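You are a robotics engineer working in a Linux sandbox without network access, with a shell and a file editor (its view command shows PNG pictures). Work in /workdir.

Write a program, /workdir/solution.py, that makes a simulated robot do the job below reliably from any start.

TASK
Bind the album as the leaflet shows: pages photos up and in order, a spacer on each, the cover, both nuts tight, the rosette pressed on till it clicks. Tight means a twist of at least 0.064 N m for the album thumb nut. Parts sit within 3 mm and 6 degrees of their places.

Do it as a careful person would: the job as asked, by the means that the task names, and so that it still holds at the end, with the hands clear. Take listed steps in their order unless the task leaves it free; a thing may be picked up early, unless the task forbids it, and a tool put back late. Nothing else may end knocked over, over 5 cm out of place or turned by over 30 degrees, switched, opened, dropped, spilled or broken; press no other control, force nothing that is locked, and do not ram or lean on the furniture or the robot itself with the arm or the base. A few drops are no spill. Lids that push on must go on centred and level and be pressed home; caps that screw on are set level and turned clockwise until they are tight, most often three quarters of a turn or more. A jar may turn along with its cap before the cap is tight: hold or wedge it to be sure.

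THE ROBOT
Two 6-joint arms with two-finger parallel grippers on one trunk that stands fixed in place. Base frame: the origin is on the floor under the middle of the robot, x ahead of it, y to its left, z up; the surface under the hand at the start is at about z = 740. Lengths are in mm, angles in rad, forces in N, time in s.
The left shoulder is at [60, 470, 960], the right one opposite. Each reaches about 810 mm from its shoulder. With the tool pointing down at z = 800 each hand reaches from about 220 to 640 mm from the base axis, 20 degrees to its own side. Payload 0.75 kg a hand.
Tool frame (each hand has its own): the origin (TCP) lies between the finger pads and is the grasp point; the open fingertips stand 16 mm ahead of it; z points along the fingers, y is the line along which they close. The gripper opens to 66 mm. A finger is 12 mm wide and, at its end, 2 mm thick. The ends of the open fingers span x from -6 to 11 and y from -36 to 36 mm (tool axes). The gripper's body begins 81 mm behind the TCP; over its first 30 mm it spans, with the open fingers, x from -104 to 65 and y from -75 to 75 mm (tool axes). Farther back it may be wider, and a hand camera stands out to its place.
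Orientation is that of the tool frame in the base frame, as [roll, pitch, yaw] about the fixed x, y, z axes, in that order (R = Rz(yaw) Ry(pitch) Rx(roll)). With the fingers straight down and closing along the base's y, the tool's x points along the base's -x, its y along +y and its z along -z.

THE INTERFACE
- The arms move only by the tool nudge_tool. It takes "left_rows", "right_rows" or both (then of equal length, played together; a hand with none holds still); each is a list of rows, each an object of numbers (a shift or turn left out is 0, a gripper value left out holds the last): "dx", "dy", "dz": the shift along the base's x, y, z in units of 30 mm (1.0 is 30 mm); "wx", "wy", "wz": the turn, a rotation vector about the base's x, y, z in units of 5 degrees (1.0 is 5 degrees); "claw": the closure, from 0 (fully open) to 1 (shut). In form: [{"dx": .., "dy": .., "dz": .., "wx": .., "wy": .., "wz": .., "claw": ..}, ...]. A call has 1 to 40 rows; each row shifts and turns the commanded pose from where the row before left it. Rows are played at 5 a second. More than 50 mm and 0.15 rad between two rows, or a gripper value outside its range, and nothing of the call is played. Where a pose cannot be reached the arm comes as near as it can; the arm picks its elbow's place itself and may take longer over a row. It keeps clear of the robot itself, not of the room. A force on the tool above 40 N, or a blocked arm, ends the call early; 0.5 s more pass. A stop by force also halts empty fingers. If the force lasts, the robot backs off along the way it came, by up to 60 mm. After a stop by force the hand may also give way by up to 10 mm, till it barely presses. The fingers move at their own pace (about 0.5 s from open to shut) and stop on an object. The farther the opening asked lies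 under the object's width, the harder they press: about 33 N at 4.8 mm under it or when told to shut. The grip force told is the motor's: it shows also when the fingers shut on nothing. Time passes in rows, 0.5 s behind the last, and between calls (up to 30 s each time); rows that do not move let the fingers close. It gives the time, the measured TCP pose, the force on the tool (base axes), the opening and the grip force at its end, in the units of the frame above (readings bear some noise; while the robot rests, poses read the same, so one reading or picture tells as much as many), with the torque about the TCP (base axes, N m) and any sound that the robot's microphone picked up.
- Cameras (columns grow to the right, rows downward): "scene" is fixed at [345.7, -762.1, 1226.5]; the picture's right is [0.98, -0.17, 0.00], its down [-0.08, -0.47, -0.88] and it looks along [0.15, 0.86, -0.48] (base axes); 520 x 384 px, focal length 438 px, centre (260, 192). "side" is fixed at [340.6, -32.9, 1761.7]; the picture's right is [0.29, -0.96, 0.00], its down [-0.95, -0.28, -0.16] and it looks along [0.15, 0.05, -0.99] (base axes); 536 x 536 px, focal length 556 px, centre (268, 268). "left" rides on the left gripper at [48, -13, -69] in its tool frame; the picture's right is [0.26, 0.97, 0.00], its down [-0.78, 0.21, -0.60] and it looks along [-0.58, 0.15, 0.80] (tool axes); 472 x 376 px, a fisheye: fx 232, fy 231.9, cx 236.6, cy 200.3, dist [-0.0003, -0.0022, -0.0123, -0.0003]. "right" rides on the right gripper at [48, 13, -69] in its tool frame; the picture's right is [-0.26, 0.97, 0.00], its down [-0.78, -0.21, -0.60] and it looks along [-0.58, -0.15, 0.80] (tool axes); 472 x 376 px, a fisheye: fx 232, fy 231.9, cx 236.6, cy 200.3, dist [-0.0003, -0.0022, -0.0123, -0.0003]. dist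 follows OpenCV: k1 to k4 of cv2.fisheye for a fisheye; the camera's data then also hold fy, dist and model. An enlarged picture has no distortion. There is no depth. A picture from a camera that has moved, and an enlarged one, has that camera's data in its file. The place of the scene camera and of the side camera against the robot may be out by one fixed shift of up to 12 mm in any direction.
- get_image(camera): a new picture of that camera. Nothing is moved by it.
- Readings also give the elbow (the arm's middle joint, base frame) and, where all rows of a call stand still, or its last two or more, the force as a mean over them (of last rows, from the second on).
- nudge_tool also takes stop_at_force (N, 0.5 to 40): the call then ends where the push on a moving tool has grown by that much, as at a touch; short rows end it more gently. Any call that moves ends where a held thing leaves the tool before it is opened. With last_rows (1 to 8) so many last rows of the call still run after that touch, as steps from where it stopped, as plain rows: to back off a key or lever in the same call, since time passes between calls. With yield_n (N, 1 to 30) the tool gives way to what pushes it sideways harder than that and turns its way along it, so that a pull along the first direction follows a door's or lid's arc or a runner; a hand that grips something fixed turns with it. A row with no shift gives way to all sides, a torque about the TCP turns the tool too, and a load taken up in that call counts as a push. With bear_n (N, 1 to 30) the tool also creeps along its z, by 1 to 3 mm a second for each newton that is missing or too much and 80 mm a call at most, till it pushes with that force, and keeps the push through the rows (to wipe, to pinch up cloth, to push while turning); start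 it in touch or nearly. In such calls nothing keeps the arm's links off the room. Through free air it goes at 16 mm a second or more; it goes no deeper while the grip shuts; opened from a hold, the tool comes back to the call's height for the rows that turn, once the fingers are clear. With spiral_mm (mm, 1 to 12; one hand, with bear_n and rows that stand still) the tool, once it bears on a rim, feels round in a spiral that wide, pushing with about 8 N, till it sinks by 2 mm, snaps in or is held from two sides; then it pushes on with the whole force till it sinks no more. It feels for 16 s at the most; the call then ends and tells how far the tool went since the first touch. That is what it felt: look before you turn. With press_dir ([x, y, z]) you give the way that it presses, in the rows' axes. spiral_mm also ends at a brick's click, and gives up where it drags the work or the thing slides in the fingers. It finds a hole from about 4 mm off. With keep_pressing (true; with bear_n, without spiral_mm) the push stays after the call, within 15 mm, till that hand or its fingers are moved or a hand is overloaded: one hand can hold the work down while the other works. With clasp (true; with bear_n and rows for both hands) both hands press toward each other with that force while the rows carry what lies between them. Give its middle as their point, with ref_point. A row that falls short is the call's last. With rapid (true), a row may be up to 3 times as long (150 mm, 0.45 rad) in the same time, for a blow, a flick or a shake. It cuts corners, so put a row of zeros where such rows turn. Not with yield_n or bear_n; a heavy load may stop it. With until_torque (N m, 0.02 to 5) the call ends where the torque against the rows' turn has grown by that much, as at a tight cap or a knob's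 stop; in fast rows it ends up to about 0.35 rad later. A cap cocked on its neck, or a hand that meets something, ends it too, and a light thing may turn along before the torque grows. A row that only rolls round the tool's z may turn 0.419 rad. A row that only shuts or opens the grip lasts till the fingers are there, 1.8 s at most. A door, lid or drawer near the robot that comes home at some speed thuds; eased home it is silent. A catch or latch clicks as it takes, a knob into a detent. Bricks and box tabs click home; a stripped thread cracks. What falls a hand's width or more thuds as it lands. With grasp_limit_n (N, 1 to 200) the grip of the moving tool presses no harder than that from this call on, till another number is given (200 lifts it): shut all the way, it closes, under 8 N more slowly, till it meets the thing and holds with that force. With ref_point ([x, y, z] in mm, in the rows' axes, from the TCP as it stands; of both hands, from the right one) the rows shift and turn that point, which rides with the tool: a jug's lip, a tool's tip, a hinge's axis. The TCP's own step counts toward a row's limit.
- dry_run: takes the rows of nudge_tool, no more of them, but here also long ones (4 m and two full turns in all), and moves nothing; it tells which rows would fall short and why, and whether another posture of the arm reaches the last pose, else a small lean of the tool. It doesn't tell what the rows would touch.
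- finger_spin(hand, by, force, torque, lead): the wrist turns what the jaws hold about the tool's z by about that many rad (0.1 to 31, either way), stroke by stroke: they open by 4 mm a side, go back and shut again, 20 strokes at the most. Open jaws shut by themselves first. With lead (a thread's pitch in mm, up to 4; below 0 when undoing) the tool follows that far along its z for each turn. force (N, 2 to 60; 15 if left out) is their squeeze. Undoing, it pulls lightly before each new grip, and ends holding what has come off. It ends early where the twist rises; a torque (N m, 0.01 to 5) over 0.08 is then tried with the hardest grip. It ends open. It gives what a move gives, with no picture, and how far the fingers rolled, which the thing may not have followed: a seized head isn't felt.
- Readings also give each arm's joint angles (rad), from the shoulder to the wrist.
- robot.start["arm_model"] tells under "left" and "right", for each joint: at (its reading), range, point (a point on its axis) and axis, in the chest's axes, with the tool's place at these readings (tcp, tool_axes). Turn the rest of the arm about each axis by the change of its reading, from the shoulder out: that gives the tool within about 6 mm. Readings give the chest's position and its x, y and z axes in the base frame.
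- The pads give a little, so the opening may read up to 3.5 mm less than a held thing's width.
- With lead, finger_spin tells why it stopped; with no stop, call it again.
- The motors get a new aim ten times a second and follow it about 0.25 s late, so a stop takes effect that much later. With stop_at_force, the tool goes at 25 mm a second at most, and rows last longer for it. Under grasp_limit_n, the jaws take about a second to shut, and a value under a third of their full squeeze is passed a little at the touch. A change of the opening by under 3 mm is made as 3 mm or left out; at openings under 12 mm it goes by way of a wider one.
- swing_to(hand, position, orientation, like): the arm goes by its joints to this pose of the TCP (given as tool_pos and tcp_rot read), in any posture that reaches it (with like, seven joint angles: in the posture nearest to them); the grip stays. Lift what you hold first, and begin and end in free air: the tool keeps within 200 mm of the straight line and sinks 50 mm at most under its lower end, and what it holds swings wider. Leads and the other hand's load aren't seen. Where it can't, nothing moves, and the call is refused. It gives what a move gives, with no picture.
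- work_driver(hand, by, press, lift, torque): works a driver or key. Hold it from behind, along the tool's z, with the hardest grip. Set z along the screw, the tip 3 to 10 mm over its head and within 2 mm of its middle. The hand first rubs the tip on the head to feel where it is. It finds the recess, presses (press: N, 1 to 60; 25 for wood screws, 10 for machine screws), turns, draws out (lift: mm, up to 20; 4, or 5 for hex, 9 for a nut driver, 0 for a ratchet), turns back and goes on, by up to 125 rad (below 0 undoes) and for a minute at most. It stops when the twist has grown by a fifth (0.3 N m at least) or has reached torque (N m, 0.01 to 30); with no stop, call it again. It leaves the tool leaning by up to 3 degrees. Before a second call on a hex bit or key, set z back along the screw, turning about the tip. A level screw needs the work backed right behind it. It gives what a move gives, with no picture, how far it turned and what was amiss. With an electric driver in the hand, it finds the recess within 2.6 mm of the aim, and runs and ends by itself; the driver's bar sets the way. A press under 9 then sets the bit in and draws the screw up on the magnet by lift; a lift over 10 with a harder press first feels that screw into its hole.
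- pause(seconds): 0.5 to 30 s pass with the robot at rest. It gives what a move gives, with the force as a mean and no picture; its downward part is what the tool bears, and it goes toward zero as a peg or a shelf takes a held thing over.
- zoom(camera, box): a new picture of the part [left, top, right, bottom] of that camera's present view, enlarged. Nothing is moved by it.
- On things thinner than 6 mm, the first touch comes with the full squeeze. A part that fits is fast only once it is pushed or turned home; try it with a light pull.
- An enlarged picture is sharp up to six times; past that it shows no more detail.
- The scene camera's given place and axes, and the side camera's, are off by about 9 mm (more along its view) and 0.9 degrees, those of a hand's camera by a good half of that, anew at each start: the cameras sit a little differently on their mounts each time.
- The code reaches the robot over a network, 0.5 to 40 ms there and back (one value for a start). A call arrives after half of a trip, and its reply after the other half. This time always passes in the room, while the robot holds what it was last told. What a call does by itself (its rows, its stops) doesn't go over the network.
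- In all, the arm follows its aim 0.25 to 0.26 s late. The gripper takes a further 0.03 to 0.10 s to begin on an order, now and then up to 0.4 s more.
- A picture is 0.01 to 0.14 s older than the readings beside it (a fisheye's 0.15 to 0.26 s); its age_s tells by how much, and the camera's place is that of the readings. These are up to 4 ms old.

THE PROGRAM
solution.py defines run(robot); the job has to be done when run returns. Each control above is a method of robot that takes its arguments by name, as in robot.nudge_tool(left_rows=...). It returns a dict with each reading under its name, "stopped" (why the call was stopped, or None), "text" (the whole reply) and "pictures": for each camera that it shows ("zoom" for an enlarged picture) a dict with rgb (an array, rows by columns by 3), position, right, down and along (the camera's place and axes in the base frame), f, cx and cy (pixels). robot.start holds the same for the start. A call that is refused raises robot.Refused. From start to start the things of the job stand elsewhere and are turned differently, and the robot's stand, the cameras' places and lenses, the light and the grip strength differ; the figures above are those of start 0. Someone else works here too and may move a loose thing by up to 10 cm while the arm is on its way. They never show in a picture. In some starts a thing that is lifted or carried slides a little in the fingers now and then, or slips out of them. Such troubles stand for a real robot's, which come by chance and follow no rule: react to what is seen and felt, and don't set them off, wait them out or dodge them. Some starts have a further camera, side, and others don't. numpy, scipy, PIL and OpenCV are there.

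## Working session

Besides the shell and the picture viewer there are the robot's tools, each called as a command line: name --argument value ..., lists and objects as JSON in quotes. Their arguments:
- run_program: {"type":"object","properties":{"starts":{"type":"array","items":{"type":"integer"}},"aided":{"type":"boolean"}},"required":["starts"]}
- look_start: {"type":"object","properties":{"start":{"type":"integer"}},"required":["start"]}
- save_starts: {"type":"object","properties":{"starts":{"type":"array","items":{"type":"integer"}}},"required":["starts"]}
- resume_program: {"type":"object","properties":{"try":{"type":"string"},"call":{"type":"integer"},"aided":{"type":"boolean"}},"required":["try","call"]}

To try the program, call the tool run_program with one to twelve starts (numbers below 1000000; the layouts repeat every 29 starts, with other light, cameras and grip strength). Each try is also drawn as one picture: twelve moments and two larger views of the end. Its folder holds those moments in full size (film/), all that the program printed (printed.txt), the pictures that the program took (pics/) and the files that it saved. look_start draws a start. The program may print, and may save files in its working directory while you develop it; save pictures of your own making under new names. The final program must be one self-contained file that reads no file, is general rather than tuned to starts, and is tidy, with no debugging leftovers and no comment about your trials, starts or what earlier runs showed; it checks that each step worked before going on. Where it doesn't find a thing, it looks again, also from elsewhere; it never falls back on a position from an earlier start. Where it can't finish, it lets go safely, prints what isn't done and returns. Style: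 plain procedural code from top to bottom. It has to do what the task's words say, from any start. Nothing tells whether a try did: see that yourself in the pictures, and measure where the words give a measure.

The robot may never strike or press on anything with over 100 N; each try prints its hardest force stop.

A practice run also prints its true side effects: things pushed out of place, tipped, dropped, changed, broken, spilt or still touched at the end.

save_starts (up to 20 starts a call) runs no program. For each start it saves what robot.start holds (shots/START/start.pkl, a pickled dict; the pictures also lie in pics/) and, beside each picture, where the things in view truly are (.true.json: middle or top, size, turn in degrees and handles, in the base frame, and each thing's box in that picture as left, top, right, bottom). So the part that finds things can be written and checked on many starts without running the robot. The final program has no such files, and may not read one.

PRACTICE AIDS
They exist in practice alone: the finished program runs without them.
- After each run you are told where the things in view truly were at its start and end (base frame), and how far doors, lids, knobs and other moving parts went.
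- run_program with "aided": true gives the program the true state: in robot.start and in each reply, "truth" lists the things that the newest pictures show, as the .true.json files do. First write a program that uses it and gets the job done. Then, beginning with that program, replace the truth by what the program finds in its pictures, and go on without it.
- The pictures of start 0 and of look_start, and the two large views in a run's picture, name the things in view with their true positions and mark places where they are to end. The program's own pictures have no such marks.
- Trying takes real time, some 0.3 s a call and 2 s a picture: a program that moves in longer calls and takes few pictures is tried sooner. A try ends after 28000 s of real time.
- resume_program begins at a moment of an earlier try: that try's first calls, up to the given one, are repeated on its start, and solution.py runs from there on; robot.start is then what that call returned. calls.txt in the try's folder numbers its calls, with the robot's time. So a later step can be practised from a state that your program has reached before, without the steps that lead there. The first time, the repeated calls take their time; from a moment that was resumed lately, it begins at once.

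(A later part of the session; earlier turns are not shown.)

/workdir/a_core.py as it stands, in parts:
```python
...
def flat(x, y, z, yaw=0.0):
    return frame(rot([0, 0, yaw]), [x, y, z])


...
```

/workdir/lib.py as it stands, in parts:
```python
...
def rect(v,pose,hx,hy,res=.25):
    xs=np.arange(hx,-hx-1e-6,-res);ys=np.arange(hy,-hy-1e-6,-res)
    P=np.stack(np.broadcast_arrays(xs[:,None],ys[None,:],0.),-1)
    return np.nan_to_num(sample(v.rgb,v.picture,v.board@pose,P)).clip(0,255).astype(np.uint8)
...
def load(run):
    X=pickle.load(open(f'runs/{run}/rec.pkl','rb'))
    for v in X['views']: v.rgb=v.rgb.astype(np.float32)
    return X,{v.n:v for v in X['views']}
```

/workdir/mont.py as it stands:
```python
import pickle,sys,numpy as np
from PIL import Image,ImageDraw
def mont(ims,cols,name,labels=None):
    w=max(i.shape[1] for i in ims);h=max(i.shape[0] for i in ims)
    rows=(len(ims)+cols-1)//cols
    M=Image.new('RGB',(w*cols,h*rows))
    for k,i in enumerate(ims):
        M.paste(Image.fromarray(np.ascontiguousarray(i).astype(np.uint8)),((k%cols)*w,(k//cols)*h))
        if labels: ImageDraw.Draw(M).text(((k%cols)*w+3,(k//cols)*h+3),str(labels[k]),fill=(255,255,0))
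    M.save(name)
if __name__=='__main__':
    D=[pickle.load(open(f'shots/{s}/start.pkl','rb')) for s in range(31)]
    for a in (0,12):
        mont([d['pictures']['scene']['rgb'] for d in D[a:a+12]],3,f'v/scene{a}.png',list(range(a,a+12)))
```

```bash
cd /workdir && cat > t80.py <<'E'
import pickle, sys, numpy as np
from scipy.spatial.transform import Rotation as R
np.set_printoptions(suppress=True, linewidth=220, precision=2)
for run in sys.argv[1:]:
    D=pickle.load(open('runs/%s/rec.pkl'%run,'rb')); rec=D['rec']; print(run)
    prev=None
    for i,(k,kw,r) in enumerate(rec):
        if k!='nudge_tool': continue
        h='left' if 'left_rows' in kw else 'right'
        rows=kw[h+'_rows']; A=np.array([[x.get(n,0) for n in ('dx','dy','dz','wx','wy','wz')] for x in rows])*[30,30,30,5,5,5]
        if A[:,5].sum()<-20 and 16<r[h+'_opening']<18 and abs(A[:,:2].sum(0)).max()<25 and rec[i-1][0]=='nudge_tool' and 'yield_n' in rec[i-1][1] and 'grasp_limit_n' in rec[i-1][1]:
            p=rec[i-1][2]
            def nut(r):
                pos=np.array(r[h+'_tool_pos'])
                T=[t for t in r['truth'] if 'nut' in t['name']]
                return min(T,key=lambda t:np.linalg.norm(np.array(t['centre'])-pos))['yaw'] if T else 0
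            M=R.from_euler('xyz',r[h+'_tcp_rot']).as_matrix(); M0=R.from_euler('xyz',p[h+'_tcp_rot']).as_matrix()
            got=R.from_matrix(M@M0.T).as_rotvec()
            T=np.array(r[h+'_torque'])
            turned=(nut(p)-nut(r)+180)%360-180
            nx=rec[i+1][2]; M1=R.from_euler('xyz',nx[h+'_tcp_rot']).as_matrix()
            spring=R.from_matrix(M1@M.T).as_rotvec()*1000 if len(rec[i+1][1].get(h+'_rows',[]))==2 else ''
            print(i+1,h[0],'nut %4d'%turned,'cmd %.1f lag %5.1f'%(A[:,5].sum(),(got[2]-np.radians(A[:,5].sum()))*1000),'yaw0 %.3f yaw1 %.3f'%(p[h+'_tcp_rot'][2],r[h+'_tcp_rot'][2]),'tw %.2f'%(T@M[:,2]/M[2,2]),T,'G',r[h+'_grasp_force'],spring)
E
python3 t80.py 037_start8 | sed -n 18,82p
```

```text
489 l nut   78 cmd -79.1 lag   1.0 yaw0 0.796 yaw1 -0.600 tw -0.10 [0.21 0.01 0.01] G 22.3 
491 l nut   80 cmd -78.7 lag  13.3 yaw0 0.785 yaw1 -0.586 tw -0.06 [0.24 0.14 0.03] G 21.7 
493 l nut   77 cmd -78.7 lag   4.1 yaw0 0.791 yaw1 -0.592 tw -0.11 [0.29 0.04 0.03] G 22.6 [ 0.  0. -5.]
498 l nut   77 cmd -78.9 lag   6.7 yaw0 0.792 yaw1 -0.593 tw -0.03 [-0.02 -0.14  0.  ] G 21.1 
500 l nut   78 cmd -78.8 lag   9.2 yaw0 0.789 yaw1 -0.593 tw -0.12 [0.28 0.06 0.01] G 22.2 [ 2.51  6.76 -7.02]
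505 l nut   79 cmd -79.0 lag   5.9 yaw0 0.796 yaw1 -0.591 tw -0.06 [0.2  0.03 0.04] G 22.2 
507 l nut   80 cmd -79.2 lag  -1.3 yaw0 0.794 yaw1 -0.607 tw -0.16 [ 0.31  0.06 -0.01] G 22.3 [-8.06  1.91  3.38]
512 l nut   80 cmd -78.6 lag   5.0 yaw0 0.786 yaw1 -0.595 tw -0.01 [0.13 0.09 0.03] G 22.7 
514 l nut   79 cmd -78.9 lag   2.0 yaw0 0.793 yaw1 -0.599 tw -0.08 [0.25 0.04 0.04] G 22.7 [-1.98  0.14  2.98]
519 l nut   47 cmd -79.1 lag   9.9 yaw0 0.796 yaw1 -0.590 tw -0.04 [0.2  0.08 0.04] G 21.0 
521 l nut    1 cmd -78.6 lag   9.9 yaw0 0.786 yaw1 -0.590 tw -0.05 [0.2  0.1  0.03] G 21.7 [-2.94 -2.84 -3.51]
526 l nut    1 cmd -78.8 lag  17.4 yaw0 0.785 yaw1 -0.586 tw -0.01 [0.21 0.1  0.07] G 23.0 
528 l nut    1 cmd -78.9 lag   5.4 yaw0 0.794 yaw1 -0.593 tw 0.00 [0.17 0.11 0.06] G 22.3 [ 3.22  6.27 -6.52]
533 l nut    1 cmd -78.6 lag  13.8 yaw0 0.785 yaw1 -0.587 tw -0.01 [0.22 0.09 0.08] G 21.7 
535 l nut    1 cmd -78.7 lag  11.3 yaw0 0.791 yaw1 -0.586 tw -0.06 [0.23 0.1  0.03] G 22.2 [-0.55 -0.83 -4.  ]
540 l nut    1 cmd -78.9 lag   6.2 yaw0 0.790 yaw1 -0.592 tw 0.05 [0.14 0.19 0.07] G 21.8 
542 l nut    1 cmd -78.8 lag   8.5 yaw0 0.786 yaw1 -0.595 tw -0.04 [0.23 0.11 0.05] G 22.4 [-2.25 -3.31 -5.  ]
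547 l nut    1 cmd -78.7 lag   5.6 yaw0 0.787 yaw1 -0.593 tw -0.01 [-0.08 -0.18  0.  ] G 21.5 
549 l nut    1 cmd -78.8 lag   7.6 yaw0 0.789 yaw1 -0.590 tw -0.03 [0.25 0.1  0.07] G 22.6 [-0.4  -2.14  2.52]
554 l nut    1 cmd -78.9 lag   5.4 yaw0 0.796 yaw1 -0.588 tw -0.09 [0.28 0.12 0.02] G 21.8 
556 l nut    1 cmd -78.8 lag   5.7 yaw0 0.791 yaw1 -0.590 tw 0.01 [0.18 0.09 0.08] G 22.0 [-0.81 -4.28 -3.98]
561 l nut    1 cmd -78.7 lag   2.4 yaw0 0.789 yaw1 -0.595 tw -0.04 [0.23 0.11 0.05] G 22.2 
563 l nut    1 cmd -78.6 lag  12.4 yaw0 0.784 yaw1 -0.590 tw -0.00 [0.19 0.1  0.07] G 21.9 [  0.82   4.28 -10.02]
568 l nut    1 cmd -79.2 lag   0.5 yaw0 0.796 yaw1 -0.599 tw -0.00 [0.18 0.08 0.07] G 22.2 
570 l nut    1 cmd -79.0 lag   4.4 yaw0 0.790 yaw1 -0.599 tw 0.02 [0.17 0.1  0.08] G 21.6 [ -1.7   -2.47 -10.  ]
575 l nut    1 cmd -78.7 lag   5.7 yaw0 0.787 yaw1 -0.595 tw -0.04 [0.19 0.09 0.03] G 21.8 
577 l nut    1 cmd -78.5 lag  11.5 yaw0 0.780 yaw1 -0.591 tw -0.04 [0.22 0.07 0.06] G 21.7 [-1.67 -2.49 -1.  ]
624 l nut   89 cmd -90.8 lag   8.5 yaw0 1.166 yaw1 -0.429 tw 0.07 [0.24 0.07 0.19] G 21.9 
627 l nut   89 cmd -90.8 lag   8.8 yaw0 1.164 yaw1 -0.431 tw -0.06 [0.27 0.08 0.08] G 21.6 
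630 l nut   90 cmd -90.9 lag   1.0 yaw0 1.168 yaw1 -0.438 tw -0.03 [ 0.04 -0.04  0.  ] G 22.2 
636 l nut   90 cmd -90.7 lag   3.9 yaw0 1.157 yaw1 -0.440 tw -0.04 [ 0.07  0.03 -0.01] G 22.1 
639 l nut   89 cmd -90.8 lag   7.8 yaw0 1.162 yaw1 -0.436 tw -0.03 [0.21 0.01 0.09] G 22.1 
642 l nut   90 cmd -90.7 lag   5.2 yaw0 1.161 yaw1 -0.438 tw -0.03 [0.22 0.04 0.09] G 22.3 
648 l nut   89 cmd -90.8 lag  10.4 yaw0 1.162 yaw1 -0.431 tw -0.00 [0.2  0.01 0.11] G 21.4 
650 l nut   90 cmd -90.9 lag   7.7 yaw0 1.162 yaw1 -0.438 tw -0.08 [ 0.2  -0.06  0.05] G 22.4 
652 l nut   91 cmd -91.0 lag   3.8 yaw0 1.162 yaw1 -0.447 tw -0.12 [ 0.32 -0.06  0.08] G 22.2 [-4.72  0.04  0.41]
657 l nut   90 cmd -91.0 lag   7.5 yaw0 1.163 yaw1 -0.438 tw -0.00 [0.22 0.02 0.12] G 22.3 
659 l nut   90 cmd -90.9 lag   3.3 yaw0 1.161 yaw1 -0.443 tw -0.02 [ 0.18 -0.02  0.09] G 22.0 
661 l nut   89 cmd -90.8 lag  11.5 yaw0 1.157 yaw1 -0.435 tw -0.02 [-0.07 -0.09 -0.04] G 22.6 [ 0.7  -2.53 -1.95]
666 l nut   91 cmd -91.2 lag   8.2 yaw0 1.168 yaw1 -0.431 tw 0.07 [0.15 0.03 0.15] G 21.8 
668 l nut   89 cmd -91.0 lag  10.3 yaw0 1.164 yaw1 -0.433 tw 0.06 [0.15 0.14 0.12] G 21.8 
670 l nut   90 cmd -90.7 lag  13.1 yaw0 1.157 yaw1 -0.435 tw -0.09 [ 0.28 -0.02  0.08] G 21.9 [-4.72 -0.   -7.6 ]
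675 l nut   91 cmd -90.9 lag   4.7 yaw0 1.163 yaw1 -0.440 tw -0.08 [0.27 0.   0.07] G 21.9 
677 l nut   90 cmd -90.9 lag   5.1 yaw0 1.162 yaw1 -0.443 tw -0.05 [0.28 0.05 0.1 ] G 22.4 [-2.4  -1.08 -0.04]
682 l nut   90 cmd -91.0 lag   7.8 yaw0 1.161 yaw1 -0.440 tw -0.07 [0.24 0.   0.07] G 22.2 
684 l nut   90 cmd -90.9 lag   6.6 yaw0 1.161 yaw1 -0.442 tw -0.02 [0.22 0.02 0.1 ] G 22.3 [-3.94 -0.35 -2.09]
689 l nut   91 cmd -91.1 lag   4.8 yaw0 1.166 yaw1 -0.444 tw -0.10 [0.28 0.03 0.05] G 21.9 
691 l nut   90 cmd -90.9 lag  10.2 yaw0 1.161 yaw1 -0.440 tw -0.06 [0.28 0.   0.1 ] G 22.3 [-5.58 -1.78 -7.58]
696 l nut   90 cmd -90.9 lag   4.1 yaw0 1.162 yaw1 -0.443 tw -0.03 [0.23 0.02 0.1 ] G 21.8 
698 l nut   89 cmd -90.9 lag  20.4 yaw0 1.162 yaw1 -0.422 tw 0.03 [0.29 0.01 0.19] G 22.2 [  2.69  -2.33 -11.92]
703 l nut    8 cmd -90.7 lag  16.7 yaw0 1.155 yaw1 -0.428 tw 0.01 [0.24 0.   0.15] G 21.6 
705 l nut    0 cmd -90.9 lag  15.3 yaw0 1.161 yaw1 -0.428 tw -0.00 [ 0.19 -0.06  0.12] G 21.5 [ 4.07  4.73 -8.96]
710 l nut    0 cmd -90.9 lag  14.8 yaw0 1.159 yaw1 -0.429 tw -0.02 [0.27 0.   0.13] G 21.6 
717 l nut    0 cmd -91.0 lag  16.7 yaw0 1.164 yaw1 -0.427 tw 0.03 [0.28 0.03 0.18] G 30.8 
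724 l nut    1 cmd -90.7 lag  16.7 yaw0 1.166 yaw1 -0.419 tw -0.02 [ 0.24 -0.01  0.12] G 22.0 
726 l nut    1 cmd -90.9 lag  10.2 yaw0 1.171 yaw1 -0.422 tw -0.00 [0.23 0.05 0.12] G 21.6 [ 0.73 -2.53 -4.96]
736 l nut    2 cmd -91.1 lag  18.9 yaw0 1.176 yaw1 -0.417 tw 0.14 [0.11 0.07 0.19] G 22.8 
738 l nut    0 cmd -91.0 lag  23.2 yaw0 1.173 yaw1 -0.414 tw 0.00 [ 0.32 -0.02  0.19] G 21.2 [ -1.09   5.96 -14.07]
743 l nut    0 cmd -91.0 lag  21.6 yaw0 1.175 yaw1 -0.412 tw 0.02 [ 0.2  -0.01  0.14] G 23.1 
745 l nut    1 cmd -91.1 lag  20.9 yaw0 1.174 yaw1 -0.415 tw -0.02 [ 0.24 -0.01  0.12] G 21.9 [-5.95 -2.83 -8.57]
750 l nut    1 cmd -90.9 lag  18.5 yaw0 1.171 yaw1 -0.414 tw -0.00 [ 0.26 -0.01  0.15] G 21.9 
752 l nut    1 cmd -91.1 lag  20.8 yaw0 1.175 yaw1 -0.414 tw -0.03 [0.24 0.02 0.1 ] G 21.8 [ -4.72  -0.09 -10.59]
757 l nut    1 cmd -91.0 lag  20.2 yaw0 1.175 yaw1 -0.414 tw -0.01 [0.2  0.01 0.1 ] G 21.7 
759 l nut    1 cmd -91.2 lag  20.7 yaw0 1.178 yaw1 -0.415 tw 0.01 [0.25 0.02 0.15] G 22.4 [ -4.31   0.83 -13.59]
764 l nut    1 cmd -91.0 lag   9.6 yaw0 1.171 yaw1 -0.430 tw 0.03 [0.2  0.07 0.13] G 21.0 
```

```bash
cd /workdir && ls runs/037_start8; tail -30 runs/037_start8/calls.txt; for r in 0 5 13 23 27; do python3 t80.py 037_start$r > /tmp/t80_$r.txt; awk '/nut/{ s=($4<6 && $4>-6)?"stuck":"free"; for(i=1;i<=NF;i++){ if($i=="G") g=$(i+1); if($i=="tw") tw=$(i+1); if($i=="lag") lag=$(i+1);} key=$2" "int($6/5)" "s; n[key]++; G[key]+=g; T[key]+=tw; L[key]+=lag } END{for(k in n) printf "%s n=%d G=%.1f tw=%.3f lag=%.1f\n",k,n[k],G[k]/n[k],T[k]/n[k],L[k]/n[k]}' /tmp/t80_$r.txt | sort | sed "s/^/$r /"; done
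```

```text
calls.txt
film
film.png
pics
printed.txt
rec.pkl
solution.py
states.pkl
774 2028.0 s get_image
775 2029.2 s nudge_tool
776 2031.6 s nudge_tool
777 2033.7 s nudge_tool
778 2035.4 s nudge_tool
779 2042.1 s nudge_tool
780 2042.8 s swing_to
781 2042.8 s get_image
782 2045.3 s nudge_tool
783 2049.2 s nudge_tool
784 2053.1 s nudge_tool
785 2053.1 s get_image
786 2058.2 s nudge_tool
787 2058.2 s get_image
788 2059.4 s nudge_tool
789 2062.7 s nudge_tool
790 2063.8 s nudge_tool
791 2067.7 s nudge_tool
792 2072.6 s nudge_tool
793 2073.7 s nudge_tool
794 2074.8 s nudge_tool
795 2075.7 s nudge_tool
796 2077.8 s nudge_tool
797 2080.0 s nudge_tool
798 2080.7 s swing_to
799 2080.7 s get_image
800 2081.8 s nudge_tool
801 2088.5 s nudge_tool
802 2089.2 s swing_to
803 2090.1 s nudge_tool
0 l -13 free n=32 G=23.3 tw=-0.074 lag=1.3
0 l -13 stuck n=8 G=23.7 tw=0.125 lag=16.6
0 l -18 free n=23 G=23.6 tw=-0.058 lag=0.3
0 l -18 stuck n=10 G=23.3 tw=-0.007 lag=9.2
5 l -6 free n=42 G=23.5 tw=-0.132 lag=3.7
5 l -6 stuck n=21 G=23.2 tw=-0.108 lag=8.1
5 l -7 free n=22 G=23.3 tw=-0.155 lag=4.0
5 l -7 stuck n=7 G=23.2 tw=-0.109 lag=6.4
5 r -8 free n=46 G=22.8 tw=0.019 lag=7.8
5 r -8 stuck n=11 G=22.5 tw=0.114 lag=11.1
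13 r -10 free n=36 G=23.2 tw=-0.011 lag=2.6
13 r -10 stuck n=10 G=22.5 tw=0.057 lag=5.3
13 r -15 free n=27 G=23.3 tw=-0.079 lag=5.1
13 r -15 stuck n=10 G=23.1 tw=0.014 lag=15.1
13 r -16 free n=4 G=23.6 tw=0.015 lag=-1.6
23 r -12 free n=32 G=19.7 tw=0.005 lag=-4.1
23 r -12 stuck n=10 G=20.7 tw=0.177 lag=15.2
23 r -7 free n=51 G=19.7 tw=-0.039 lag=4.1
23 r -7 stuck n=12 G=19.5 tw=0.101 lag=13.9
27 l -11 free n=34 G=22.8 tw=-0.075 lag=4.3
27 l -11 stuck n=14 G=22.8 tw=-0.033 lag=8.5
27 l -12 free n=1 G=22.9 tw=-0.100 lag=-5.7
27 l -17 free n=23 G=22.8 tw=-0.084 lag=0.5
27 l -17 stuck n=4 G=22.1 tw=0.083 lag=17.9
```

```bash
cd /workdir && cat > t81.py <<'E'
import pickle, sys, numpy as np, collections
for run in sys.argv[1:]:
    D=pickle.load(open('runs/%s/rec.pkl'%run,'rb')); rec=D['rec']; print(run)
    lim={'left':200,'right':200}; claw={'left':0,'right':0}; S=collections.defaultdict(list)
    for i,(k,kw,r) in enumerate(rec):
        if k!='nudge_tool': continue
        h='left' if 'left_rows' in kw else 'right'
        lim[h]=kw.get('grasp_limit_n',lim[h])
        for x in kw[h+'_rows']: claw[h]=x.get('claw',claw[h])
        if r[h+'_grasp_force']>3: S[(h,lim[h],round(66*(1-claw[h])),round(r[h+'_opening']/3)*3)].append(r[h+'_grasp_force'])
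    for k in sorted(S): print('  ',k,len(S[k]),np.percentile(S[k],[0,50,100]).round(1))
E
python3 t81.py 037_start0 030_start1 033_start27 034_start5; ls runs
```

```text
037_start0
   ('left', 15, 0, 18) 19 [12.  12.9 16.6]
   ('left', 20, 0, 54) 33 [16.6 17.6 18.5]
   ('left', 28, 0, 0) 1 [11.4 11.4 11.4]
   ('left', 28, 0, 15) 34 [22.2 27.9 28.7]
   ('left', 200, 10, 15) 1 [22.2 22.2 22.2]
   ('left', 200, 10, 18) 151 [21.2 23.6 25.2]
   ('right', 15, 0, 18) 6 [12.3 12.7 13.1]
   ('right', 15, 0, 30) 6 [12.1 12.5 13.1]
   ('right', 26, 0, 57) 6 [22.5 23.  23.5]
   ('right', 28, 0, 15) 15 [27.8 28.2 29. ]
030_start1
   ('left', 12, 0, 18) 54 [ 8.8  9.9 11.3]
   ('left', 15, 0, 18) 6 [12.8 13.2 15.5]
   ('left', 20, 0, 18) 1 [19.6 19.6 19.6]
   ('left', 33, 0, 0) 3 [25.7 26.2 26.4]
   ('left', 33, 0, 15) 2 [32.9 33.  33.1]
   ('left', 33, 0, 18) 1 [32.9 32.9 32.9]
   ('right', 16, 0, 57) 13 [14.7 15.2 15.6]
003_start0
004_start0
005_start0
006_start0
007_start0
008_start1
008_start13
008_start2
008_start5
009_start2
010_start2
011_start2
012_start2
013_start1
014_start1
015_start27
015_start6
016_start1
017_start1
018_start1
019_start1
020_start1
021_start1
021_start5
022_start5
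023_start5
024_start1
025_start1
026_start1
027_start5
028_start5
029_start5
030_start1
031_start1
032_start16
032_start27
032_start6
032_start8
033_start1
033_start11
033_start13
033_start16
033_start27
033_start3
033_start6
033_start8
034_start12
034_start19
034_start23
034_start32
034_start35
034_start37
034_start4
034_start42
034_start45
034_start5
034_start7
034_start9
035_start4
035_start5
035_start9
036_start0
036_start1
036_start13
036_start16
036_start2
036_start4
036_start5
036_start6
036_start8
037_start0
037_start13
037_start23
037_start27
037_start3
037_start5
037_start6
037_start8
037_start9Traceback (most recent call last):
  File "/workdir/t81.py", line 3, in <module>
    D=pickle.load(open('runs/%s/rec.pkl'%run,'rb')); rec=D['rec']; print(run)
                  ~~~~^^^^^^^^^^^^^^^^^^^^^^^^^^^^
FileNotFoundError: [Errno 2] No such file or directory: 'runs/033_start27/rec.pkl'
```

```bash
cd /workdir && cat > t82.py <<'E'
import pickle, sys, numpy as np
np.set_printoptions(suppress=True, linewidth=220, precision=2)
D=pickle.load(open('runs/037_start8/rec.pkl','rb')); rec=D['rec']
print([t for t in rec[520][2]['truth'] if 'nut' in t['name']])
print(rec[520][2].keys()); print(rec[520][2]['text'][:1500])
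E
python3 t82.py; cat runs/030_start1/printed.txt | cut -c1-220 | tail -60; cat runs/031_start1/printed.txt | cut -c1-220 | tail -40
```

```text
[{'name': 'album thumb nut', 'centre': [542.0, 121.0, 783.0], 'size': [18.0, 18.0, 12.0], 'yaw': 159.0, 'tilt': 0, 'foot_top_z': [778.0, 789.0]}, {'name': 'album thumb nut', 'centre': [586.0, -332.0, 746.0], 'size': [18.0, 18.0, 12.0], 'yaw': -149.0, 'tilt': 0, 'foot_top_z': [740.0, 751.0]}]
dict_keys(['stopped', 'text', 'clock', 'left_tool_pos', 'left_tcp_rot', 'left_force', 'left_torque', 'left_opening', 'left_grasp_force', 'left_joint angles', 'left_elbow', 'right_tool_pos', 'right_tcp_rot', 'right_force', 'right_torque', 'right_opening', 'right_grasp_force', 'right_joint angles', 'right_elbow', "left joints allow a turn about the tool's z of", 'chest position', 'chest axes', 'truth', 'pictures'])
clock: 1259.8
left_tool_pos: [533.4, 120.8, 796.4]
left_tcp_rot: [-3.087, -0.539, -0.59]
left_force: [7.9, -6.7, -3.9]
left_torque: [0.2, 0.1, 0.03]
left_opening: 16.8
left_grasp_force: 21.7
left_joint angles: [0.667, 0.728, 0.0, 1.473, -0.232, 0.414, -2.862]
left_elbow: [252.1, 318.9, 1143.9]
right_tool_pos: [309.7, -282.9, 876.1]
right_tcp_rot: [-3.093, -0.052, -0.082]
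right_force: [-0.6, -0.3, 0.4]
right_torque: [-0.01, 0.0, 0.05]
right_opening: 65.9
right_grasp_force: 0.1
right_joint angles: [0.642, 0.005, 0.0, 2.229, 0.002, 0.836, -2.419]
right_elbow: [109.0, -432.9, 1259.8]
left joints allow a turn about the tool's z of: [0.175, -5.934]
chest position: [-0.0, -0.2, 959.9]
chest axes: [[1.0, 0.0, 0.0], [0.0, 1.0, 0.0], [0.0, 0.0, 1.0]]
  hold 0.9 [ 0.  -0.  -0.   0.1 -0.5 -0. ] 17.2
  started [ 1.2 -0.6 -3.1]
CHECKPOINT started call 335
  shut 0 [ 1. -2. -2. -7. -1.  3.]   turn -90.0 [-1.  1. -0.  5.  0. -3.] 17.2 0.03 789.0 [466  69 788] -51 0 | [506  49 765] -90 0 |
  shut 1 [ 1. -3. -1. -9. -1.  5.]   turn -91.0 [-2.  1.  0.  7. -1.  3.] 17.2 0.02 800.7 [466  69 788] -140 0 | [506  49 765] -90 0 |
  shut 2 [ 1. -2. -2. -6. -1.  3.]   turn -90.0 [-1.  0. -1.  4. -1.  0.] 17.2 -0.0 815.2 [466  69 788] 130 0 | [506  49 765] -90 0 |
  shut 3 [ 1. -3. -2. -7.  3.  5.]   turn -90.0 [-1.  1. -0.  5.  3. -3.] 17.2 0.04 830.2 [466  69 788] 41 0 | [506  49 765] -90 0 |
  shut 4 [ 1. -2. -2. -7. -2.  5.]   turn -90.0 [-1.  1. -0.  5.  2. -4.] 17.2 0.04 845.1 [466  69 787] -50 0 | [506  49 765] -90 0 |
  shut 5 [ 1. -2. -2. -3.  0.  6.]   turn -90.0 [-1.  0. -1.  5.  1.  3.] 17.2 0.05 860.4 [466  69 787] -139 0 | [506  49 765] -90 0 |
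  shut 6 [ 1. -3. -2. -6.  0.  7.]   turn -91.0 [-0.  0. -1.  6. -3.  3.] 17.2 0.01 871.5 [466  69 787] 130 0 | [506  49 765] -90 0 |
  shut 7 [  2.  -2.  -1. -10.  -3.   7.]   turn -91.0 [-2.  1.  0.  5.  4.  4.] 17.2 0.01 888.3 [466  69 787] 41 0 | [506  49 765] -90 0 |
  shut 8 [ 1. -2. -0. -9. -6. -0.]   turn -90.0 [-1.  1.  0.  4.  0.  4.] 17.2 0.01 899.9 [466  69 787] -50 0 | [506  49 765] -90 0 |
  shut 9 [ 2. -2. -1. -6. -5.  4.]   turn -90.0 [-1.  1.  0.  4. -1.  4.] 17.2 0.06 914.3 [466  69 786] -139 0 | [506  49 765] -90 0 |
  shut 10 [ 2. -2. -1. -6. -5.  3.]   turn -90.0 [-1.  1.  0.  7.  3. -2.] 17.2 -0.04 925.4 [466  69 786] 131 0 | [506  49 765] -90 0 |
  shut 11 [  2.  -2.  -1.  -3. -10.   1.]   turn -90.0 [-1.  1.  0.  7.  1. -2.] 17.2 0.03 936.4 [466  69 786] 41 0 | [506  49 765] -90 0 |
  shut 12 [ 2. -2. -1. -4. -3.  6.]   turn -91.0 [-0.  0.  0.  6.  3. -7.] 17.2 0.05 951.7 [466  69 786] -50 0 | [506  49 765] -90 0 |
  shut 13 [ 3. -2. -1. -5. -6.  3.]   turn -90.0 [ 1. -0. -1.  4. -2. -2.] 17.2 0.06 967.9 [467  69 785] -140 0 | [507  49 765] -90 0 |
  shut 14 [ 3. -2. -1. -6. -1.  7.]   turn -91.0 [ 0. -0. -0.  6. -2.  3.] 17.2 0.04 980.9 [467  68 785] 131 0 | [507  49 765] -90 0 |
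  shut 15 [ 2. -2. -0. -8. -8. -1.]   turn -90.0 [-1.  1.  1.  5.  2. -1.] 17.2 0.02 995.1 [467  68 785] 40 0 | [507  48 765] -90 0 |
  shut 16 [  2.  -3.  -0. -11.  -6.   3.]   turn -91.0 [-1.  1.  0.  3.  1.  3.] 17.2 0.07 1010.6 [467  68 785] -50 0 | [507  48 765] -90 0 |
  shut 17 [  2.  -2.  -0. -10.  -4.   4.]   turn -91.0 [-1.  0. -0.  5. -1. -1.] 17.2 0.04 1022.1 [467  68 785] -140 0 | [507  48 765] -90 0 |
  shut 18 [ 2. -3. -1. -9. -5.  5.]   turn -91.0 [-0.  0.  0.  6. -0.  4.] 17.2 0.07 1033.5 [467  68 785] 131 0 | [507  48 765] -90 0 |
  shut 19 [ 2. -2. -1. -6. -4.  5.]   turn -90.0 [-1.  0. -1.  5. -0. -5.] 17.2 0.05 1044.6 [467  68 784] 40 0 | [507  48 765] -90 0 |
  shut 20 [ 2. -3. -2. -6. -4.  3.]   turn -90.0 [-1. -0.  0.  2. -0.  1.] 17.2 0.06 1059.5 [467  68 784] -49 0 | [507  48 765] -90 0 |
  shut 21 [ 2. -3. -2. -4. -6.  1.]   turn -90.0 [ 0. -0. -0.  4. -2. -2.] 17.2 0.05 1074.5 [467  68 784] -140 0 | [507  48 765] -90 0 |
  shut 22 [ 2. -3. -2. -5. -3.  7.]   turn -91.0 [ 0. -1. -0.  3. -4.  4.] 17.2 0.01 1090.2 [467  68 784] 131 0 | [507  48 765] -90 0 |
  shut 23 [  3.  -2.   0. -11.  -5.   5.]   turn -91.0 [-1.  0.  0.  2.  1.  2.] 17.2 -0.09 1103.5 [467  68 784] 59 0 | [507  48 765] -90 0 |
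  shut 24 [ 2. -2. -2. -9.  2.  4.]   turn -90.0 [ 1. -0.  0. -3. -1.  4.] 17.6 0.04 1119.4 [467  69 784] 55 0 | [507  49 765] -90 0 |
  shut 25 [  3.  -2.  -1. -10.  -9.   2.]   [call 395 nudge_tool] stopped in row 11 (left hand): the held thing left the tool; the commanded pose is now the measured one
   turn -91.0 [  -2.   -3.    7.   -9.   -0. 1053.] 2.0 -0.01 1127.7 [467  68 783] 56 0 | [507  48 765] -90 0 |
CHECKPOINT screw_on nut call 395
TEST 0.1 12
  shut 0 [ 2. -1. -0. -9. -7.  4.]   [call 399 nudge_tool] stopped in row 11 (left hand): the held thing left the tool; the commanded pose is now the measured one
   turn -91.0 [  -2.   -2.    7.  -10.   -0. 1045.] 0.0 0.04 1135.8 [467  69 783] 56 0 | [507  49 765] -90 0 |
CHECKPOINT test call 399
TEST 5 12
  shut 0 [  2.  -2.  -1. -10. -10.   3.]   [call 403 nudge_tool] stopped in row 11 (left hand): the held thing left the tool; the commanded pose is now the measured one
   turn -91.0 [  -2.   -2.    7.   -7.   -2. 1042.] 0.4 0.02 1143.6 [467  68 783] 56 0 | [507  49 765] -90 0 |
CHECKPOINT test call 403
TEST 5 12
  shut 0 [ 2. -1. -0. -9. -2.  5.]   [call 407 nudge_tool] stopped in row 11 (left hand): the held thing left the tool; the commanded pose is now the measured one
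   turn -91.0 [  -1.   -1.    8.   -8.    2. 1048.] 0.0 0.01 1151.4 [467  69 783] 56 0 | [507  49 765] -90 0 |
CHECKPOINT test call 407
TEST 0.2 20
  shut 0 [ 2. -2. -1. -9. -9.  2.]   [call 411 nudge_tool] stopped in row 10 (left hand): the held thing left the tool; the commanded pose is now the measured one
   turn -91.0 [  -2.   -4.    8.   -8.    4. 1136.] 0.0 0.06 1158.8 [467  69 783] 55 0 | [507  49 765] -90 0 |
CHECKPOINT test call 411
TEST 0.3 33
  shut 0 [  1.  -2.   0. -14.  -3.  -1.]   [call 415 nudge_tool] stopped in row 10 (left hand): the held thing left the tool; the commanded pose is now the measured one
   turn -90.0 [ -1.  -3.   8. -13.  -3. 998.] 0.0 0.03 1166.7 [467  68 783] 46 0 | [507  48 765] -90 0 |
CHECKPOINT test call 415
TEST 5 33
  shut 0 [ 2. -1.  0. -9. -5.  6.]   [call 419 nudge_tool] stopped in row 6 (left hand): the held thing left the tool; the commanded pose is now the measured one
   turn -91.0 [  -2.   -6.   11.  -17.   -2. 1420.] 0.0 0.01 1173.2 [467  69 783] 47 0 | [507  49 765] -90 0 |
CHECKPOINT test call 419
TEST 5 33
  shut 0 [ 1. -2. -0. -8. -1. -1.]   [call 423 nudge_tool] stopped in row 12 (left hand): the held thing left the tool; the commanded pose is now the measured one
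   turn -90.0 [ -1.  -5.  11. -11.  -2. 960.] 0.0 0.06 1179.7 [467  68 783] 46 0 | [507  48 765] -90 0 |
CHECKPOINT test call 423
calls 424 real 1374
  42 [ 0. -2.  1.] 17.2 10.1 -0.04 0.15 lag -12 [466  70 784] 52 0 | [506  49 765] -90 0 |
  48 [-0. -2.  1.] 17.2 9.8 -0.11 0.23 lag -11 [466  69 784] 51 0 | [506  49 765] -90 0 |
  54 [-0. -1.  1.] 17.2 10.1 -0.17 0.26 lag -20 [466  69 784] 50 0 | [506  49 765] -90 0 |
  60 [ 0. -1.  1.] 17.6 11.1 -0.04 0.16 lag -5 [466  69 784] 50 0 | [506  49 765] -90 0 |
  66 [ 0. -1.  1.] 17.6 11.3 0.01 0.13 lag -13 [466  69 784] 49 0 | [506  49 765] -90 0 |
  72 [ 0. -1.  1.] 17.6 10.8 0.04 0.07 lag -8 [466  69 784] 49 0 | [506  49 765] -90 0 |
  78 [ 0. -1.  1.] 17.2 9.8 0.04 0.09 lag -4 [467  69 784] 50 0 | [506  49 765] -90 0 |
  84 [ 1. -0.  0.] 17.2 9.9 -0.04 0.14 lag 1 [467  69 784] 49 0 | [506  49 765] -90 0 |
  90 [1. 0. 1.] 17.6 11.1 0.04 0.04 lag -4 [467  69 784] 49 0 | [506  49 765] -90 0 |
shut 20 [  2.  -2.   1. -11.  -0.   3.] 18.0 -0.02 -0.09 lag 10 [465  71 785] 49 2 | [505  50 766] -90 2 |
  4 [ 3. -0.  1.] 17.2 18.2 -0.10 0.17 lag -13 [466  71 785] 49 3 | [506  50 766] -90 3 |
  8 [ 3. -0.  1.] 17.2 17.6 -0.07 0.16 lag -12 [466  71 785] 49 3 | [506  50 766] -90 3 |
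  12 [ 3. -0.  1.] 17.2 17.9 -0.06 0.14 lag -4 [466  71 785] 49 3 | [506  50 766] -90 3 |
  16 [ 2. -1.  1.] 17.2 16.7 -0.05 0.09 lag -4 [466  71 785] 49 2 | [506  50 766] -90 2 |
  20 [ 2. -1.  1.] 16.8 19.8 -0.08 0.17 lag -6 [466  70 784] 48 1 | [506  50 765] -90 1 |
  24 [ 2. -1.  1.] 16.8 19.1 -0.13 0.25 lag -12 [466  70 784] 46 1 | [506  49 765] -90 1 |
  28 [ 2. -1.  0.] 16.8 20.0 -0.07 0.18 lag -9 [466  70 784] 42 1 | [506  49 765] -90 1 |
  32 [ 1. -1.  0.] 16.8 19.7 -0.12 0.24 lag -11 [466  70 784] 39 1 | [506  49 765] -90 1 |
shut 200 [  1.  -3.   0. -13.   0.  -1.] 32.9 0.04 -0.16 lag 7 [465  71 785] 39 2 | [505  50 766] -90 2 |
  4 [ 2. -1.  1.] 16.8 32.2 -0.11 0.22 lag -13 [465  71 785] 36 2 | [505  50 766] -90 2 |
  8 [ 2. -1.  1.] 16.8 33.2 -0.14 0.02 lag -13 [465  71 785] 32 2 | [505  50 766] -90 2 |
  12 [ 2. -1.  1.] 16.8 33.2 -0.13 0.22 lag -14 [465  71 785] 28 2 | [505  50 766] -90 2 |
  16 [ 1. -1.  1.] 16.8 32.9 -0.14 0.22 lag -8 [465  71 785] 24 2 | [505  50 766] -90 1 |
  20 [ 1. -1.  0.] 16.8 33.5 -0.17 0.29 lag -10 [465  71 784] 21 1 | [505  50 765] -91 1 |
  24 [ 1. -2.  0.] 16.8 32.9 -0.14 0.26 lag -8 [465  70 784] 17 1 | [505  50 765] -91 1 |
  28 [ 1. -2.  0.] 16.8 33.2 -0.24 0.37 lag -14 [465  70 784] 14 1 | [505  49 765] -91 0 |
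  32 [ 1. -2.  0.] 16.8 33.3 -0.01 0.13 lag 3 [466  69 784] 9 0 | [506  49 765] -90 0 |
shut 20 [  1.  -3.  -0. -11.  -1.   1.] 18.6 0.05 -0.07 lag 7 [465  71 784] 8 2 | [505  50 765] -90 2 |
   turn -90.0 [-1.  0. -0. 14.  7.  5.] 16.8 0.06 1188.2 [466  69 784] -81 0 | [506  49 765] -90 0 |
shut 20 [  1.  -3.   0. -12.  -0.   6.] 18.1 -0.05 -0.10 lag 6 [465  71 784] -82 1 | [505  50 765] -90 1 |
   [call 428 nudge_tool] stopped in row 24 (left hand): the torque grew by the amount asked; the commanded pose is now the measured one
   turn -91.0 [-1.  1. -0. 10.  3.  7.] 16.8 -0.05 1202.6 [466  69 784] -171 0 | [506  49 765] -90 0 |
shut 20 [ 1. -2.  0. -9. -2.  3.] 18.2 -0.02 -0.11 lag 3 [465  71 784] -172 3 | [505  50 767] -90 3 |
   turn -90.0 [-1.  1. -0.  6.  1. -0.] 16.8 -0.01 1215.3 [466  69 784] 98 1 | [506  49 765] -90 0 |
shut 12 [  2.  -2.  -1. -10.  -7.   1.] 9.8 0.01 0.06 lag 1 [465  70 784] 99 1 | [505  50 765] -90 1 |
   turn -90.0 [ 0.  0.  1. -3.  2.  5.] 17.2 -0.01 1227.6 [466  70 784] 43 0 | [506  49 765] -91 0 |
shut 12 [  2.  -2.  -1. -13. -10.   3.] 9.7 -0.04 -0.07 lag -5 [465  70 783] 44 1 | [505  50 765] -90 1 |
   [call 436 nudge_tool] stopped in row 22 (left hand): the torque grew by the amount asked; the commanded pose is now the measured one
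   turn -91.0 [ 1. -0.  1. -1. -1. 47.] 17.2 -0.02 1241.9 [466  70 784] 43 0 | [506  49 765] -90 0 |
calls 436 real 593
```

```bash
cd /workdir && cat > t83.py <<'E'
from lib import *
X,V=load(sys.argv[1])
ims=[]
for n,v in V.items():
    for f in v.fits:
        if f[0]=='nut' and f[2] and f[2][0]==30:
            pose=f[3][0][0]
            ims.append((n,rect(v,flat(*pose[:3,3])@flat(0,0,11.5),16,16,.1)))
print(len(ims),[n for n,_ in ims])
sel=ims[:4]+ims[10:14]+ims[-4:]
A=np.vstack([np.hstack([i for _,i in sel[k:k+4]]) for k in (0,4,8)])
cv2.imwrite('v/a.png',A[...,::-1])
E
python3 t83.py 037_start8
```

```text
38 [443, 454, 465, 476, 487, 496, 503, 510, 517, 524, 531, 538, 545, 552, 559, 566, 573, 580, 622, 634, 646, 655, 664, 673, 680, 687, 694, 701, 708, 715, 722, 729, 734, 741, 748, 755, 762, 769]
```

View /workdir/v/a.png

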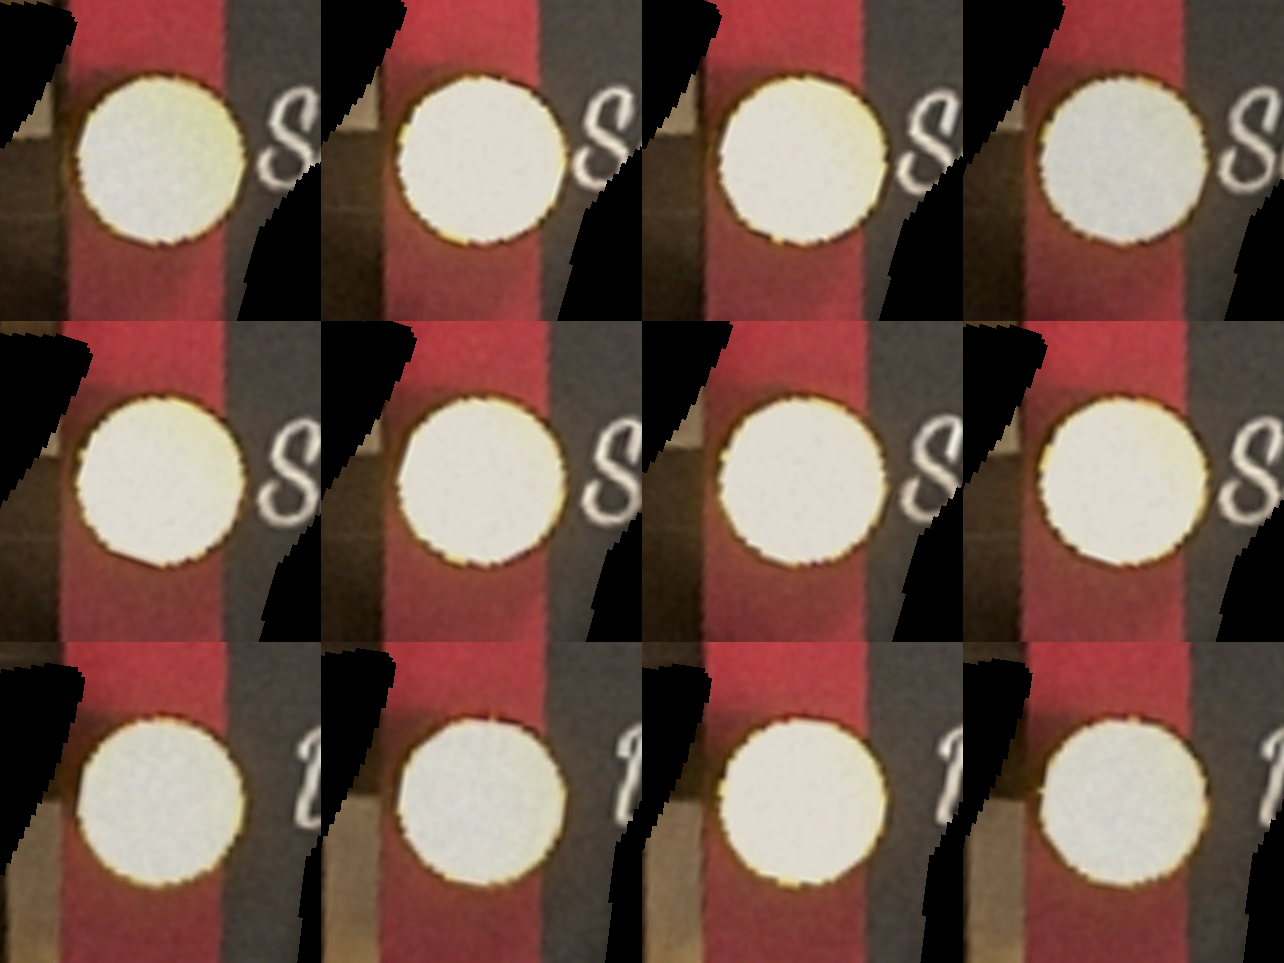

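```bash
cd /workdir && cat > t84.py <<'E'
from lib import *
import glob,os
for d in sorted(glob.glob('runs/03[467]_start*')):
    if not os.path.exists(d+'/rec.pkl'): continue
    D=pickle.load(open(d+'/rec.pkl','rb')); S=pickle.load(open(d+'/states.pkl','rb'))
    if not S: continue
    try: w=pickle.loads(S[max(S)])
    except Exception as e: print(d,e); continue
    s=''
    for h in ('left','right'):
        q=np.array([r[h+'_joint angles'][1] for k,kw,r in D['rec'] if h+'_joint angles' in r])
        a=w['arms'][h]
        s+=' | %s max %s off %s lim %s'%(h,np.sort(q)[-3:].round(3).tolist(),(a.calib[6:12]*1000).round().astype(int),a.limits[1,1])
    print(d[5:],s)
E
python3 t84.py
```

```text
034_start37  | left max [1.223, 1.223, 1.223] off [  7   9 -14  27   3  32] lim 1.22173 | right max [0.367, 0.459, 0.459] off [ -4  10  -1 -74 -13 -31] lim 1.22173
037_start0  | left max [1.203, 1.232, 1.234] off [ -3   7  -8   0   3 -36] lim 1.22173 | right max [1.192, 1.201, 1.201] off [  1 -10  -5  24 -13  78] lim 1.22173
037_start13  | left max [1.166, 1.171, 1.173] off [  2   2 -10 -54  25 -17] lim 1.22173 | right max [1.222, 1.222, 1.222] off [ -6   1  -7  13  24 -46] lim 1.22173
037_start23  | left max [1.203, 1.204, 1.208] off [ -2   1  -3 -33  34 -72] lim 1.22173 | right max [1.206, 1.206, 1.206] off [ -3  -4  -8 -54  41 -69] lim 1.22173
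037_start27  | left max [1.211, 1.215, 1.216] off [ -3   7  -7 -27 -14 -14] lim 1.22173 | right max [1.182, 1.189, 1.19] off [ 1  2 -2 74  6 50] lim 1.22173
037_start3  | left max [1.052, 1.063, 1.063] off [ -2   3 -10 -26  13  26] lim 1.22173 | right max [1.145, 1.147, 1.15] off [  5   4 -16  16  32  19] lim 1.22173
037_start5  | left max [1.208, 1.21, 1.211] off [ -1   4   0 -70   4 -17] lim 1.22173 | right max [1.183, 1.197, 1.197] off [  0  -7  -4   6  28 -58] lim 1.22173
037_start6  | left max [1.159, 1.168, 1.168] off [-1  0  2 29  3 10] lim 1.22173 | right max [1.122, 1.14, 1.14] off [ -1  -4 -10  23 -18  -6] lim 1.22173
037_start8  | left max [1.204, 1.204, 1.204] off [ 5  0 -6 30 -2 22] lim 1.22173 | right max [1.182, 1.194, 1.196] off [ -1   5   1 -66 -14 -37] lim 1.22173
037_start9  | left max [1.068, 1.08, 1.08] off [-3 -2  1 48 13 -8] lim 1.22173 | right max [0.981, 1.011, 1.011] off [ -2   5 -11   6  -3  20] lim 1.22173
```

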